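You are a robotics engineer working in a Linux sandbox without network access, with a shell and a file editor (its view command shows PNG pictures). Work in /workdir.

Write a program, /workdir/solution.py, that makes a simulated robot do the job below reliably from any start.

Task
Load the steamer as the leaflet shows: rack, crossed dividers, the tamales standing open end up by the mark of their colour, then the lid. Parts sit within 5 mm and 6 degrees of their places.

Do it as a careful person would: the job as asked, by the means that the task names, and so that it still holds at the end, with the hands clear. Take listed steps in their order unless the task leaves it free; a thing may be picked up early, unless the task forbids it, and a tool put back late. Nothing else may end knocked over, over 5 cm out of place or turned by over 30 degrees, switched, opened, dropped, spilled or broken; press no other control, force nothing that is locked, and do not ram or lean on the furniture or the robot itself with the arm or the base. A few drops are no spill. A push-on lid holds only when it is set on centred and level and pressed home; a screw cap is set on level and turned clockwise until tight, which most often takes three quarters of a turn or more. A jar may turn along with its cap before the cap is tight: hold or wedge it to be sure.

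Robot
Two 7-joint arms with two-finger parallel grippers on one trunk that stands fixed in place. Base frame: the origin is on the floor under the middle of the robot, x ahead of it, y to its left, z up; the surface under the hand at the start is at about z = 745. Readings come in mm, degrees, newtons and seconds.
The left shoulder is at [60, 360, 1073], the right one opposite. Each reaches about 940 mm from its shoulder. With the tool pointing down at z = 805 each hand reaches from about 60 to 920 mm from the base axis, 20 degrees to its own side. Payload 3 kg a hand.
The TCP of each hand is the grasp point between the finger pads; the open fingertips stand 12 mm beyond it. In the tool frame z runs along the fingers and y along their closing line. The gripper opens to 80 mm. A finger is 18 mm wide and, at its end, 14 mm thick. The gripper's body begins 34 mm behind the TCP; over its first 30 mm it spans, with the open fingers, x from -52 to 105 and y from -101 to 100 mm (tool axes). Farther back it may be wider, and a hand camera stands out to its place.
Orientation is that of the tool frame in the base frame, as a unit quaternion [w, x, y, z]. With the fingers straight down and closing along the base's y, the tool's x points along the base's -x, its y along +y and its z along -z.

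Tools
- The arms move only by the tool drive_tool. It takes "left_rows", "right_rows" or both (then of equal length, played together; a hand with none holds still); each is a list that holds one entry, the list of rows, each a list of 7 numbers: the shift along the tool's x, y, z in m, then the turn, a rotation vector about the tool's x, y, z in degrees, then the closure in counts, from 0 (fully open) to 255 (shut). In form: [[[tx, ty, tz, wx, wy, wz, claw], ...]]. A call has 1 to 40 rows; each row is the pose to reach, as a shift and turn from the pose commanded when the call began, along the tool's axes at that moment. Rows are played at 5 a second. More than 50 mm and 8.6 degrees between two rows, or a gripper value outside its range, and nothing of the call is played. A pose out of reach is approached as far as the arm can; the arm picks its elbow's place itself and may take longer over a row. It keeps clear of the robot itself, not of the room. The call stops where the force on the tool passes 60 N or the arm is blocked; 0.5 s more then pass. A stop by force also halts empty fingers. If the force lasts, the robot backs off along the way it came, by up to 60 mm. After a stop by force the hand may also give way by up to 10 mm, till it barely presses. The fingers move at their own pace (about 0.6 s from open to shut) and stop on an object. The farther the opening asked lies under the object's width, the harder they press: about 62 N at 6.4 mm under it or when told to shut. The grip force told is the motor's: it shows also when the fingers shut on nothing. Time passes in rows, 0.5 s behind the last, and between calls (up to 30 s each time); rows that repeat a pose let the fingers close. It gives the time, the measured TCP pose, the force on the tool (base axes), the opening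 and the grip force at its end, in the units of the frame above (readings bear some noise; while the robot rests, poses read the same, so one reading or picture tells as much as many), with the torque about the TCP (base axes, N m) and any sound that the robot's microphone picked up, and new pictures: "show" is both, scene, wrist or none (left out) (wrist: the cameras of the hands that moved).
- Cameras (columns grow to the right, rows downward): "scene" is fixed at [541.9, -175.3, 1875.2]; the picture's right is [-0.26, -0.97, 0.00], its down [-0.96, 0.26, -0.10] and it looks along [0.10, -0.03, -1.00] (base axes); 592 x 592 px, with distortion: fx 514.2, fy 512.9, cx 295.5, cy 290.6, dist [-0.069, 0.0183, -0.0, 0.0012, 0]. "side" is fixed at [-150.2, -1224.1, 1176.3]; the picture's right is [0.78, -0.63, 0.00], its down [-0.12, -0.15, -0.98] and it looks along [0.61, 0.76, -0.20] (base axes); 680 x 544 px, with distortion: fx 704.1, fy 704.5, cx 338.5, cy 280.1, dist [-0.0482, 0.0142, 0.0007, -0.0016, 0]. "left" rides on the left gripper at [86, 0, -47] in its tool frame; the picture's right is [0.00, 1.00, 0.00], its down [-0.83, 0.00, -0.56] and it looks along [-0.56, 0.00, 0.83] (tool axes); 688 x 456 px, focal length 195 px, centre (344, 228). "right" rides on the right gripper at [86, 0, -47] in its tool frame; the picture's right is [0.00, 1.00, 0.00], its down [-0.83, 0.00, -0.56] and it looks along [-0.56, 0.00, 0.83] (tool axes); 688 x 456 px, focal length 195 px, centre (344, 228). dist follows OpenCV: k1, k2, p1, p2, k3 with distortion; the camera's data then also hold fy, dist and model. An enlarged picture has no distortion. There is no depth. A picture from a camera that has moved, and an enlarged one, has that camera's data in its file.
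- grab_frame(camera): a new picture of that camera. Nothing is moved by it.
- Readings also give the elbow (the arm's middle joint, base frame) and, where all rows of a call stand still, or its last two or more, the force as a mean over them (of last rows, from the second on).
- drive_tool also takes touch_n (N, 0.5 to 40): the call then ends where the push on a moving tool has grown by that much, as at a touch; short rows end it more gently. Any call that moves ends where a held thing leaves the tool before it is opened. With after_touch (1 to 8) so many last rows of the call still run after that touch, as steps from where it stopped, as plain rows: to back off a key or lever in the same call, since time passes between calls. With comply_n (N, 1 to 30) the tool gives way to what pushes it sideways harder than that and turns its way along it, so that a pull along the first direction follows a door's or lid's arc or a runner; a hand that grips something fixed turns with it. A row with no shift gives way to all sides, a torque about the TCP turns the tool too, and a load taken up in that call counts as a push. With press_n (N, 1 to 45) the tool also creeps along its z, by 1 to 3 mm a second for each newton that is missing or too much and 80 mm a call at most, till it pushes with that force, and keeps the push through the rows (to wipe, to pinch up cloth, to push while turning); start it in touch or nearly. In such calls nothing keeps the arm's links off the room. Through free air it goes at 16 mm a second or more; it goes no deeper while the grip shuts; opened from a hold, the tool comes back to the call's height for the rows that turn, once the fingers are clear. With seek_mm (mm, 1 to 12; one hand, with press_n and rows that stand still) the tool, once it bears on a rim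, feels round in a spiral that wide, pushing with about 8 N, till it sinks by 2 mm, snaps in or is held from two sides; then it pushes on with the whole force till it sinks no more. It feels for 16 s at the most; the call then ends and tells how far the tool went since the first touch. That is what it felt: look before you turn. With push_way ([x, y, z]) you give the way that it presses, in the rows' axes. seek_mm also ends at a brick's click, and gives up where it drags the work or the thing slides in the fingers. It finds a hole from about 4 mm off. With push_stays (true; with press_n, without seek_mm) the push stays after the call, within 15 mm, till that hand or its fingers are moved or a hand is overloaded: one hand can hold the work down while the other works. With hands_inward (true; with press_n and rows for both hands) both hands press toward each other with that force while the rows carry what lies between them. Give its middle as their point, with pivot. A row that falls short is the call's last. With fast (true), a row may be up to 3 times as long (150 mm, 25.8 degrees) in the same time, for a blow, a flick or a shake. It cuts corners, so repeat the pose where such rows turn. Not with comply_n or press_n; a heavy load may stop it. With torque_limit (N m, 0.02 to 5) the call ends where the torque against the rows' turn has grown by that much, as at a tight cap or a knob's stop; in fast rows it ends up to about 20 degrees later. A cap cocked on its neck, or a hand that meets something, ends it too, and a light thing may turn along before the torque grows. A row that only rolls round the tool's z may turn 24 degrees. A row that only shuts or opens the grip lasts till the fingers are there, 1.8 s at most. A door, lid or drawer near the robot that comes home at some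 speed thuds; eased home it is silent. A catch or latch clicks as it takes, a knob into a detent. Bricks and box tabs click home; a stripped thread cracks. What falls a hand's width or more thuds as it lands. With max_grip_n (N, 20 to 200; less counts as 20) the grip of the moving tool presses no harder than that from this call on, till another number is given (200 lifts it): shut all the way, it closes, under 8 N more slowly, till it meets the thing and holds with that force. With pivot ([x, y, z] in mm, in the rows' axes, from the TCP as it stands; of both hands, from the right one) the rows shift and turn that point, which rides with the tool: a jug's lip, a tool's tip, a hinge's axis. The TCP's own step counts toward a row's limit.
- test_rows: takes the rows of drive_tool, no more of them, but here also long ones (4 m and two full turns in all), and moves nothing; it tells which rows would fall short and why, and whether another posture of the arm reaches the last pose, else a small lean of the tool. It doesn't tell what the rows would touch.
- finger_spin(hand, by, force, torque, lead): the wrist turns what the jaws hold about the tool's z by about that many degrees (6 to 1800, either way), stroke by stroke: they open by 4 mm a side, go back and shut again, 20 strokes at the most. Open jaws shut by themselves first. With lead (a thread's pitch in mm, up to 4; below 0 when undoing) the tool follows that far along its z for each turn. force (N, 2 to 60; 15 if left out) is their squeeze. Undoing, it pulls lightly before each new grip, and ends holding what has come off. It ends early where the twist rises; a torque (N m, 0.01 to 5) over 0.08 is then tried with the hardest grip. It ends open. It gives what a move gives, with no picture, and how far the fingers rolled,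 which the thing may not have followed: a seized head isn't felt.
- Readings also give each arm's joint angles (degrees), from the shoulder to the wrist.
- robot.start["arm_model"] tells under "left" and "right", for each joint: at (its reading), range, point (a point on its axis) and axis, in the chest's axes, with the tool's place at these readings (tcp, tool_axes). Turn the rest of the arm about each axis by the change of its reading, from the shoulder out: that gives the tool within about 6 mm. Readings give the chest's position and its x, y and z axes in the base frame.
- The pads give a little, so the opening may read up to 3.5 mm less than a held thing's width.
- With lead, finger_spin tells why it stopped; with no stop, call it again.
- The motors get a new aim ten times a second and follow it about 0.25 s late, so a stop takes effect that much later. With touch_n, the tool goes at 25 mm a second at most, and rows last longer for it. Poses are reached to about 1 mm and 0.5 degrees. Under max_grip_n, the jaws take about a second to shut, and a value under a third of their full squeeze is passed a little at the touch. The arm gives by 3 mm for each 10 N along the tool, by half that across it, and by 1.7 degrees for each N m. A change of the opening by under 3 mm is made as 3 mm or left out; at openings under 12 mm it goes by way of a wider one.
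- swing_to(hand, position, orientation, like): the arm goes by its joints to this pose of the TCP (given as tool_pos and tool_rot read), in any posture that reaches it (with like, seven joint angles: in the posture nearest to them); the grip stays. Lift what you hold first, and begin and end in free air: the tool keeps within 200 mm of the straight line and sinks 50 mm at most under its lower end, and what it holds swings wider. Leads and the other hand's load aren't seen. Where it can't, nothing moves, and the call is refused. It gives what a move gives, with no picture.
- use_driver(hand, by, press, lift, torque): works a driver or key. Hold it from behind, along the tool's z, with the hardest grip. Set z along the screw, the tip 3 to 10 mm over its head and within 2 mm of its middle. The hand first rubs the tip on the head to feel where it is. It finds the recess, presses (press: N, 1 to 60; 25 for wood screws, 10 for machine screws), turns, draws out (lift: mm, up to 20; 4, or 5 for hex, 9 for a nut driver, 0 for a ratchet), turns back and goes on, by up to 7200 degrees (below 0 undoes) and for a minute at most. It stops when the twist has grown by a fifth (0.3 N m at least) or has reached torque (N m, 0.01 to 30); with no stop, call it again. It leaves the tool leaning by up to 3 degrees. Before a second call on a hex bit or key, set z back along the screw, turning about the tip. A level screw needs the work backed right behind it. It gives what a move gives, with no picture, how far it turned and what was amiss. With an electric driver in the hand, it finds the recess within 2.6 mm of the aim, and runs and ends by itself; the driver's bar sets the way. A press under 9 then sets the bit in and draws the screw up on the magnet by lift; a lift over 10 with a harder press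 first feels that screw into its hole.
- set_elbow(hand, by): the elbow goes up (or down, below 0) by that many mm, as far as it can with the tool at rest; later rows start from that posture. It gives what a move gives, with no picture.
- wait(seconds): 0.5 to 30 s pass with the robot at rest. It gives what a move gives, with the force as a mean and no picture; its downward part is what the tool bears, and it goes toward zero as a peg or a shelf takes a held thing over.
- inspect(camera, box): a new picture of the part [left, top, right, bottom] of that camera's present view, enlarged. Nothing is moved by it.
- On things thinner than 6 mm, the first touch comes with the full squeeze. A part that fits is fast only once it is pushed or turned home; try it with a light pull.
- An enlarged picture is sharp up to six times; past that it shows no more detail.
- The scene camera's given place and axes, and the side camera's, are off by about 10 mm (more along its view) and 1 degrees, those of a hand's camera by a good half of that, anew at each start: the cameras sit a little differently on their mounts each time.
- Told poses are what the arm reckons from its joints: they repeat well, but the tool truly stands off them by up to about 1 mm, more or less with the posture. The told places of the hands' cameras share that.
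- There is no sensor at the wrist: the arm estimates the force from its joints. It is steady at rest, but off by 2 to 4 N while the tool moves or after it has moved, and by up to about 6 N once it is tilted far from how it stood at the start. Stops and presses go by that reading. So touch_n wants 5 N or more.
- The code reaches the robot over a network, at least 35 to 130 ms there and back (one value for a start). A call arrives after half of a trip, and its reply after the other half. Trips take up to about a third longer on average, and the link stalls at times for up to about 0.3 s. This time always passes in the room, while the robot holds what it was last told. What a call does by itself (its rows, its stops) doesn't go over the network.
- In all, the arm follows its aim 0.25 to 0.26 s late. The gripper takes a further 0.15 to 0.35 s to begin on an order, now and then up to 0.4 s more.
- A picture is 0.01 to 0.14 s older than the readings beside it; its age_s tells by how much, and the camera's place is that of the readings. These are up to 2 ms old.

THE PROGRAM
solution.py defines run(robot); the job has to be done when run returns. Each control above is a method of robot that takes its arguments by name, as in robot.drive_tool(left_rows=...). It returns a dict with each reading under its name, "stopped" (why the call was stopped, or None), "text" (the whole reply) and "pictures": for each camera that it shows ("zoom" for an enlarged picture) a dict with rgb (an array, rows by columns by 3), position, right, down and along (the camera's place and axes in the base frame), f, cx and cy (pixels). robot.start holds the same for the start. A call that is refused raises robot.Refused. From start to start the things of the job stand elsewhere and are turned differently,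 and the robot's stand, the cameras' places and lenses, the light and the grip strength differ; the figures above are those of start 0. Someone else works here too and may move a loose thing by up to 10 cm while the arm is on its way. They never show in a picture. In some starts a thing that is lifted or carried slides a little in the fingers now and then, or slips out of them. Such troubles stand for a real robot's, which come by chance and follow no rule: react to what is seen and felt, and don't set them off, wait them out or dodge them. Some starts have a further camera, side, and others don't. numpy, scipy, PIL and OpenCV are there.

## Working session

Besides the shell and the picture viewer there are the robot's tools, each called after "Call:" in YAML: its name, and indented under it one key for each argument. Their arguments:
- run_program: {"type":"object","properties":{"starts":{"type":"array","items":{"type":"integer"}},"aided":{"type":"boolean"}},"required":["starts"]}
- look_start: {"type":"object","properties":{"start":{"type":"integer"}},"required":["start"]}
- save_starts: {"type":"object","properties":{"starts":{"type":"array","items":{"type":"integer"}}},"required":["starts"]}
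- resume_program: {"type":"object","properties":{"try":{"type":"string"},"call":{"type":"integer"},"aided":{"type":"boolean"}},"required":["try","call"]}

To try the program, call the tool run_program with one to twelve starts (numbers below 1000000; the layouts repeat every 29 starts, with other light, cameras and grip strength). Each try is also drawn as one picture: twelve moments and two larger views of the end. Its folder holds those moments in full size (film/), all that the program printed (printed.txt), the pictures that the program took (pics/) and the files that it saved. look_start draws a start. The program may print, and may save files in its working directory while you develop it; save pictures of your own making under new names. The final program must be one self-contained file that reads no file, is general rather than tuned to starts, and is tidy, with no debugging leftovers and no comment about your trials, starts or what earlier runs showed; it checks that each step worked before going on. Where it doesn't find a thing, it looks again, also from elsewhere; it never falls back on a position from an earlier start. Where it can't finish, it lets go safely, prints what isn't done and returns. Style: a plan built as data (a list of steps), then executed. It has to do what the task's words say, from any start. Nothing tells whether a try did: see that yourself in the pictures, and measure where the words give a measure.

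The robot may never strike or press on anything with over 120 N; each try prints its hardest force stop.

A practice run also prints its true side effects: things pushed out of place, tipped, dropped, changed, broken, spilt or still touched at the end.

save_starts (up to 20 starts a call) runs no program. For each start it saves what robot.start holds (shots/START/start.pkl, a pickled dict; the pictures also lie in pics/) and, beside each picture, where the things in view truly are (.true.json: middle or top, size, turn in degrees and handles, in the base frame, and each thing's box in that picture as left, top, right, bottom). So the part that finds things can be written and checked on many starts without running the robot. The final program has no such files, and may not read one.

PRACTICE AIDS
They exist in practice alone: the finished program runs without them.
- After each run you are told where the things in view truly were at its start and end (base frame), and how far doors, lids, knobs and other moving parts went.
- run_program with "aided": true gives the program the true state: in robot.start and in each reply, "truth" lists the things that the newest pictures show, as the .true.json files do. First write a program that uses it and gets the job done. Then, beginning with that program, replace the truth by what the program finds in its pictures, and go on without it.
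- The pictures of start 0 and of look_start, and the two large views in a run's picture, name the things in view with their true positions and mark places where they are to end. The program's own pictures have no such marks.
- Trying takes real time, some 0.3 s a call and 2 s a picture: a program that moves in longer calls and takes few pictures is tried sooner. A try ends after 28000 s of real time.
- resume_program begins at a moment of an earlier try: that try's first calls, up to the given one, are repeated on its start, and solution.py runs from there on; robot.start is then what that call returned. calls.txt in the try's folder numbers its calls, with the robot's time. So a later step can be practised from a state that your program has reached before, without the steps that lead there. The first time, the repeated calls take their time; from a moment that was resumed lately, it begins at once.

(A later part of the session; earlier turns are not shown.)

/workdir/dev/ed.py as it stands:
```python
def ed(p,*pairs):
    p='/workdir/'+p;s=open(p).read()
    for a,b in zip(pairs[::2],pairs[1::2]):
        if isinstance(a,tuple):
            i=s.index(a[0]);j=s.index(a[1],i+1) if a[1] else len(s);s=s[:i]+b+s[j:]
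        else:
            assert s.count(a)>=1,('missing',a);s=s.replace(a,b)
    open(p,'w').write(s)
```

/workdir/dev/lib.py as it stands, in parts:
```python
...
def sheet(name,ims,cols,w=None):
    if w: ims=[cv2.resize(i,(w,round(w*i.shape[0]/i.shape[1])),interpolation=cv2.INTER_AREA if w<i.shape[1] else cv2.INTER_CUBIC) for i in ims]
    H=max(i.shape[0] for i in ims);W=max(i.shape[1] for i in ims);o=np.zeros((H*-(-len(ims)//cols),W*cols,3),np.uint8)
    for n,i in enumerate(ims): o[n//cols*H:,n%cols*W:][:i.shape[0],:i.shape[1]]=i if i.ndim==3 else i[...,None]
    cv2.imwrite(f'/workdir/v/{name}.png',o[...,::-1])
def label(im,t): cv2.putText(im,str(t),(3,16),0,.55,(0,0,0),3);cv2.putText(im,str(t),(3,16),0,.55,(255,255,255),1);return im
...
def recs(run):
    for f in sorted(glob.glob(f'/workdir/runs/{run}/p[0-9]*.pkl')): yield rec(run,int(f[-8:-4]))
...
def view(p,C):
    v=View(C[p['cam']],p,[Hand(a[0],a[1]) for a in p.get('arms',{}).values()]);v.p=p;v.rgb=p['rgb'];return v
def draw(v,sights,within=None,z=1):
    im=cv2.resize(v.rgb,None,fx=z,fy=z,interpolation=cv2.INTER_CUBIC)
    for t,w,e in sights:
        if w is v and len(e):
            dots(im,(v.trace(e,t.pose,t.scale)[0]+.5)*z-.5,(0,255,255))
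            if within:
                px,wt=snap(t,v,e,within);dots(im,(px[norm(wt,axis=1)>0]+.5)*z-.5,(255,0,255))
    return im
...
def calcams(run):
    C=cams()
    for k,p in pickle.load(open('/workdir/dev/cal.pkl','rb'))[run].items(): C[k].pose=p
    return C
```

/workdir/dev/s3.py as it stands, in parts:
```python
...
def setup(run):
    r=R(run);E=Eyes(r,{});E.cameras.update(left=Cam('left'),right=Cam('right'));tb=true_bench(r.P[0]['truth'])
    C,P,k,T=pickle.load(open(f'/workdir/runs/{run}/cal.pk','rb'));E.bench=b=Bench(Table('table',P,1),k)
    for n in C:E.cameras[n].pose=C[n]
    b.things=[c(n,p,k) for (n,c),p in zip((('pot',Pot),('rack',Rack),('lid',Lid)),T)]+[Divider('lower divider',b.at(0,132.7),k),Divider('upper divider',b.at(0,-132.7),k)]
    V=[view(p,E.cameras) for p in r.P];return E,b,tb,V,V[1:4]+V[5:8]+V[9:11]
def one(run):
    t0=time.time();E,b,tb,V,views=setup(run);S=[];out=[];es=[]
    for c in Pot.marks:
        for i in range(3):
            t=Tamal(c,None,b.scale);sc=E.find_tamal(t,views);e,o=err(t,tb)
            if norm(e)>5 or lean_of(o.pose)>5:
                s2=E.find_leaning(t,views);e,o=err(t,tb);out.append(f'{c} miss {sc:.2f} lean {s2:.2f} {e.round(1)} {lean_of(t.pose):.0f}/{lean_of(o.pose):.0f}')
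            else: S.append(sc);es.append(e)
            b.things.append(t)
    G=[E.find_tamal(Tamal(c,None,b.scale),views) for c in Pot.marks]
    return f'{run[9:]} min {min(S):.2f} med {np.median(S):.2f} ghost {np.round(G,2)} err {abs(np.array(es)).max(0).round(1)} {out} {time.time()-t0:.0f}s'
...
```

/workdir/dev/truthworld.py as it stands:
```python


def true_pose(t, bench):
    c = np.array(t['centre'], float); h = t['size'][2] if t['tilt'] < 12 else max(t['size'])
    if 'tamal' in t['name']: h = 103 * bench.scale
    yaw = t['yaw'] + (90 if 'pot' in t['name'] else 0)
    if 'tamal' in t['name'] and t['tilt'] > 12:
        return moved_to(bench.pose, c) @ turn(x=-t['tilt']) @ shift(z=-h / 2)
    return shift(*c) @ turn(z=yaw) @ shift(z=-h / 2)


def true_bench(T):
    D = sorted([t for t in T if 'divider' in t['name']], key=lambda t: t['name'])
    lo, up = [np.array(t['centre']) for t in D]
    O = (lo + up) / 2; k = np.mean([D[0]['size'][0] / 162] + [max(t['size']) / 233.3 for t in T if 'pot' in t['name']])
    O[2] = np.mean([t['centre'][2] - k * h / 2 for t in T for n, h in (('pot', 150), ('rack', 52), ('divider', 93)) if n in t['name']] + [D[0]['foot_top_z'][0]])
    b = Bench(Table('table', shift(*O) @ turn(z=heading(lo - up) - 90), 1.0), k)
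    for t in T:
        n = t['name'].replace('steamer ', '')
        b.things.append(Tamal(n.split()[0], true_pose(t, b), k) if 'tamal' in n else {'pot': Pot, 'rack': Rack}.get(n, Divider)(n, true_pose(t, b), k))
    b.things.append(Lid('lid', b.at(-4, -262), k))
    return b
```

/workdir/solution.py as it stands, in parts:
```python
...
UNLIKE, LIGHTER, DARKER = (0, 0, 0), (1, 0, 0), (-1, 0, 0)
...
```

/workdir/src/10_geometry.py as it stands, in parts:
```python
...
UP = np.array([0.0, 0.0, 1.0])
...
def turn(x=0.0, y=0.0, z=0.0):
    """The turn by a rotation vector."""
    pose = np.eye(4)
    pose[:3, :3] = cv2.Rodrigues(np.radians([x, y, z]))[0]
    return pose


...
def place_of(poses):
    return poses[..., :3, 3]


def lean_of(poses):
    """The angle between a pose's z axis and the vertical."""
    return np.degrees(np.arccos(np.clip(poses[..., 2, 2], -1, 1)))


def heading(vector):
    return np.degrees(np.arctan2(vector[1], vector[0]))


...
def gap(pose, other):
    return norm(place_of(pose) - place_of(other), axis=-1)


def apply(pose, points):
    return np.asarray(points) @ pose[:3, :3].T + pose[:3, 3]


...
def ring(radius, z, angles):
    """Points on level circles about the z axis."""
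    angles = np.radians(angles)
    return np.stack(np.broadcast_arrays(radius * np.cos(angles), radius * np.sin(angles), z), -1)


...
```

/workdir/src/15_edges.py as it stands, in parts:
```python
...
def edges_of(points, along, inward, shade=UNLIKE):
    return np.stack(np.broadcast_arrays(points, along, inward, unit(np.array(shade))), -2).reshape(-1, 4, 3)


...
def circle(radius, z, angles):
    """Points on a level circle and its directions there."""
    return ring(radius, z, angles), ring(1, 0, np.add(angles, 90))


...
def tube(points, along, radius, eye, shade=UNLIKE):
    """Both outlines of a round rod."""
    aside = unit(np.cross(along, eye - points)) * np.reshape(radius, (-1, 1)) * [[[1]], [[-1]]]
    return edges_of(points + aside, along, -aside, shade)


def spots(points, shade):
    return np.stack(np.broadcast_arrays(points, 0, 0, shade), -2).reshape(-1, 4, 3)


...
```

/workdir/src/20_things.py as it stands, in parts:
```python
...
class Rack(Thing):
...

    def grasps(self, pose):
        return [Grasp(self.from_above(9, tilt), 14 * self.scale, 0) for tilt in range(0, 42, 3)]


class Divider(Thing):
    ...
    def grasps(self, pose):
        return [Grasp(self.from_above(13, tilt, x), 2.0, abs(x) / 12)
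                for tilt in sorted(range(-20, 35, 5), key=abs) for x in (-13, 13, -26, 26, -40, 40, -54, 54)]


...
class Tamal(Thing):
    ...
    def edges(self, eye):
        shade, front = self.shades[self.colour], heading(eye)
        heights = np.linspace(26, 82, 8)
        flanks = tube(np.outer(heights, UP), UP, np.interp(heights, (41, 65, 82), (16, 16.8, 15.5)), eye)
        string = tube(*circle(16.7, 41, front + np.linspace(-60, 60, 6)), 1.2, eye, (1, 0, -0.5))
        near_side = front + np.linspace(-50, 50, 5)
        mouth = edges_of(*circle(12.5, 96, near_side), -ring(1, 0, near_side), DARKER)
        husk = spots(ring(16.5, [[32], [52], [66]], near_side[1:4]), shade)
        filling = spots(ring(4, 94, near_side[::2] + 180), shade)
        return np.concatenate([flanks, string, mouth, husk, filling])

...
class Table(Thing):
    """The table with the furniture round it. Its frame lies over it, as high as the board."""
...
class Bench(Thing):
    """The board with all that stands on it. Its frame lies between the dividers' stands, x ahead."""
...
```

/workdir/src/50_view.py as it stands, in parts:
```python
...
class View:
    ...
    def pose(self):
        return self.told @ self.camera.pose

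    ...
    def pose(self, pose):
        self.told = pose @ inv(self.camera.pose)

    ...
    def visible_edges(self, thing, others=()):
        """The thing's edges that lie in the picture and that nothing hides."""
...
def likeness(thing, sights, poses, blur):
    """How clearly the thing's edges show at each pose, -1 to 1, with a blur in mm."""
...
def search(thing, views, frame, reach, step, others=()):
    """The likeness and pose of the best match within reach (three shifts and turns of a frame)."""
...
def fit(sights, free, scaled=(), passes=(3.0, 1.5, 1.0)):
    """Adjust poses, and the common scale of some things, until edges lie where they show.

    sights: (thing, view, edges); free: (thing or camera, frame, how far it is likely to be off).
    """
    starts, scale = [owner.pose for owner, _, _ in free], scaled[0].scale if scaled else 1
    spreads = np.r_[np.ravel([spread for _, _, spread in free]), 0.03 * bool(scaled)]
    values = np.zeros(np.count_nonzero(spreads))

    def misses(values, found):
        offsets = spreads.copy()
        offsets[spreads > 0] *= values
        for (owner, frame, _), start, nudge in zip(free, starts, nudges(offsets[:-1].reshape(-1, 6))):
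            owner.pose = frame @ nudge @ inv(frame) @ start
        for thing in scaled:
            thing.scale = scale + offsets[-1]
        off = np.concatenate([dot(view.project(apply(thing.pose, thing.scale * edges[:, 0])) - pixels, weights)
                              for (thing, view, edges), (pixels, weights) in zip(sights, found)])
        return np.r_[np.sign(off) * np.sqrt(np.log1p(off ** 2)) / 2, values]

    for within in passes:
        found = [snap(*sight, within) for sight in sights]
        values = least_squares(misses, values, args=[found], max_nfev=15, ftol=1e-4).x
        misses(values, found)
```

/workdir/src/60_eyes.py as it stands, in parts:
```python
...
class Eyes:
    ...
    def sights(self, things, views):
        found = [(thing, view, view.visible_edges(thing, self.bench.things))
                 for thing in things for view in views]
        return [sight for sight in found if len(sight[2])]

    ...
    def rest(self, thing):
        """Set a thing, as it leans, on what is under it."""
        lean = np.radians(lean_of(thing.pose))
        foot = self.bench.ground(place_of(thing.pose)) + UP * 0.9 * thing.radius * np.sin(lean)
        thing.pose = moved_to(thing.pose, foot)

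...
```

```bash
cd /workdir; python3 - <<'E'
import sys;sys.path.insert(0,'dev')
from ed import ed
ed('src/20_things.py',('        heights = np.linspace(26, 82, 8)','    def grasps(self, pose):\n        if lean_of'),'''        heights, radii = np.array([(16, 15.6), (26, 16.3), (36, 16.3), (56, 16.3), (63, 16.4),
                                   (70, 16.2), (77, 15.8), (84, 15.0)]).T
        flanks = tube(np.outer(heights, UP), UP, radii, eye)
        string = tube(*circle(16, 48.5, front + np.linspace(-65, 65, 6)), 1.2, eye, (1, 0, -0.3))
        near = front + np.linspace(-60, 60, 5)
        far = near + 180
        mouth = edges_of(*circle(11.5, 97, near), ring(1, 0, far), DARKER)
        filling = edges_of(*circle(7.5, 93.5, far), ring(1, 0, near), LIGHTER)
        colour = spots(ring(16, [[30], [58], [68]], near[1:4]), shade), spots(ring(3, 94, far[::2]), shade)
        return np.concatenate([flanks, string, mouth, filling, *colour])

''')
E
cat > dev/t.py <<'E'
from lib import *
ims=[];ER=[]
for run in ['014_start28','015_start14','015_start3','015_start5','015_start7']:
    C=calcams(run);E=Eyes.__new__(Eyes)
    for p in recs(run):
        if p['stack'][0]!='approach': continue
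        n,P,_=p['bench'][2][p['focus']]
        if 'tamal' not in n or lean_of(P)>5: continue
        k=p['bench'][1];v=view(p,C);E.bench=b=Bench(Table('',p['bench'][0],1),k);b.things=[Tamal(n.split()[0],P,k) for n,P,_ in p['bench'][2] if 'tamal' in n]
        t=min(b.things,key=lambda t:gap(t.pose,P));E.rest(t);P=t.pose
        sc,t.pose=search(t,[v],P,(12,12,0,0,0,0),2,b.things);S=E.sights([t],[v]);fit(S,[(t,t.pose,(3,3,0,0,0,0))],passes=(2,1.2))
        e=(place_of(t.pose)-place_of(P))@turn(z=heading(p['arms'][p['cam']][0][:3,0]))[:3,:3];ER.append([*e[:2],sc])
        if len(ER)%4==0 and len(ims)<16: ims.append(label(draw(v,S,1.2)[:,172:516].copy(),f'{e[0]:.1f} {e[1]:.1f} {sc:.2f}'))
ER=np.array(ER);print(len(ER),ER.mean(0),ER.std(0),ER.min(0),ER.max(0));sheet('b1',ims,6,300)
E
export OMP_NUM_THREADS=1;python3 dev/t.py; sed -i 's/s2=E.find_leaning(t,views);/s2=E.find_leaning(t,views) if lean_of(o.pose)>5 or c=="pink" else 0;/' dev/s3.py; python3 dev/s3.py
```

```text
29 min 0.25 med 0.34 ghost [0.   0.02 0.07 0.05] err [0.8 1.2 1.4] [] 14s
30 min 0.26 med 0.35 ghost [0.05 0.02 0.17 0.17] err [0.7 1.4 0.7] ['pink miss 0.18 lean 0.35 [-0.6 -0.6  1.7] 48/53'] 29s
36 min 0.27 med 0.36 ghost [0.12 0.11 0.11 0.15] err [2.5 1.1 0.1] [] 14s
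39 min 0.27 med 0.36 ghost [0.06 0.02 0.14 0.12] err [0.7 1.1 0.9] ['pink miss 0.25 lean 0.36 [-1.5 -0.9  3.1] 32/35'] 29s
45 min 0.25 med 0.37 ghost [0.01 0.01 0.14 0.1 ] err [1.  1.6 0.9] ['pink miss 0.24 lean 0.34 [-0.4 -0.2  1.6] 49/50'] 30s
47 min 0.24 med 0.33 ghost [0.07 0.11 0.08 0.12] err [1.2 1.4 1.2] ['pink miss 0.24 lean 0.34 [-0.  -1.4  1.3] 33/31'] 30s
48 min 0.28 med 0.37 ghost [0.09 0.08 0.1  0.14] err [1.9 1.5 1.2] [] 15s
50 min 0.23 med 0.33 ghost [0.04 0.04 0.04 0.09] err [1.2 0.7 1.1] [] 15s
51 min 0.23 med 0.32 ghost [0.03 0.03 0.18 0.09] err [1.  1.6 0.5] [] 14s
52 min 0.21 med 0.33 ghost [0.17 0.25 0.18 0.17] err [1.2 1.8 0.3] ['red miss 0.23 lean 0.00 [119.8  64.5 -10.3] 0/0', 'pink miss 0.21 lean 0.21 [-10.  -15.8   8.3] 23/0'] 29s
53 min 0.25 med 0.35 ghost [0.05 0.02 0.11 0.06] err [0.9 1.6 2.1] ['pink miss 0.20 lean 0.31 [-1.   1.7  7.5] 38/53'] 30s
57 min 0.21 med 0.32 ghost [ 0.04 -0.01  0.08  0.07] err [2.1 0.9 0.6] ['pink miss 0.22 lean 0.28 [-1.3  0.9  4.4] 47/61'] 30sTraceback (most recent call last):
  File "/workdir/dev/t.py", line 11, in <module>
    sc,t.pose=search(t,[v],P,(12,12,0,0,0,0),2,b.things);S=E.sights([t],[v]);fit(S,[(t,t.pose,(3,3,0,0,0,0))],passes=(2,1.2))
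                                                                             ~~~^^^^^^^^^^^^^^^^^^^^^^^^^^^^^^^^^^^^^^^^^^^^^
  File "/workdir/src/50_view.py", line 187, in fit
    values = least_squares(misses, values, args=[found], max_nfev=15, ftol=1e-4).x
             ~~~~~~~~~~~~~^^^^^^^^^^^^^^^^^^^^^^^^^^^^^^^^^^^^^^^^^^^^^^^^^^^^^^
    return func(*args, **kwargs)
    vector_fun = VectorFunction(
        fun_wrapped,
    ...<6 lines>...
        workers=workers
    )
    self._update_fun()
    ~~~~~~~~~~~~~~~~^^
    self.f = self.fun_wrapped(xp_copy(self.x))
             ~~~~~~~~~~~~~~~~^^^^^^^^^^^^^^^^^
    return np.atleast_1d(self.fun(x))
                         ~~~~~~~~^^^
    return self.f(x, *self.args, **self.kwargs)
           ~~~~~~^^^^^^^^^^^^^^^^^^^^^^^^^^^^^^
  File "/workdir/src/50_view.py", line 181, in misses
    off = np.concatenate([dot(view.project(apply(thing.pose, thing.scale * edges[:, 0])) - pixels, weights)
                          for (thing, view, edges), (pixels, weights) in zip(sights, found)])
ValueError: need at least one array to concatenate
```

View /workdir/v/b1.png

```text
The path /workdir/v/b1.png does not exist. Please provide a valid path.
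```

```bash
cd /workdir; python3 - <<'E'
import sys;sys.path.insert(0,'dev')
from ed import ed
ed('src/50_view.py','    for within in passes:','    for within in passes if sights else ():')
ed('dev/t.py',"        e=(place_of","        if not S: continue\n        e=(place_of")
E
export OMP_NUM_THREADS=1;python3 dev/t.py; cp dev/t.py dev/s4.py; cat > dev/t.py <<'E'
from s3 import *
ims=[]
for run,I in(('028_start52',(3,4,6)),('028_start53',(4,5,6)),('028_start57',(4,5,6))):
    E,b,tb,V,views=setup(run);ims+=[views[i].rgb[:456] for i in I]
    if '52' in run:
        for t in tb.things:
            if t.name[0] in 'rp' and 'tamal' in t.name: print(t.name,apply(inv(tb.pose),place_of(t.pose)).round(),[(round(float(likeness(t,[(v,e)],t.pose[None],1)[0]),2),len(e)) for v in views for e in [v.visible_edges(t,tb.things)]])
sheet('b2',ims,3,600)
E
python3 dev/t.py
```

```text
173 [-2.78 -2.92  0.18] [6.43 4.96 0.11] [-15.03 -13.    -0.  ] [15.97 14.38  0.42]
red tamal [-134. -254.    0.] [(0.31, 50), (0.12, 50), (0.22, 36), (0.27, 48), (0.0, 0), (0.27, 22), (0.0, 0), (0.29, 50)]
red tamal [-133.  183.    0.] [(0.28, 50), (0.21, 29), (0.29, 50), (0.19, 50), (0.25, 50), (0.19, 46), (0.19, 50), (0.0, 0)]
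red tamal [-201.  322.    0.] [(0.34, 34), (0.0, 0), (0.06, 3), (0.18, 48), (0.15, 50), (0.15, 50), (0.13, 50), (0.0, 0)]
pink tamal [-133. -185.    0.] [(0.3, 50), (0.22, 50), (0.26, 49), (0.31, 50), (0.05, 5), (0.34, 50), (0.0, 0), (0.3, 50)]
pink tamal [-85. 394. -10.] [(0.29, 43), (0.0, 0), (0.25, 13), (0.34, 50), (0.32, 50), (0.32, 50), (0.28, 50), (0.0, 0)]
pink tamal [-201.  251.    0.] [(0.2, 38), (0.0, 0), (0.22, 17), (0.27, 50), (0.16, 50), (0.31, 50), (0.19, 50), (0.0, 0)]
```

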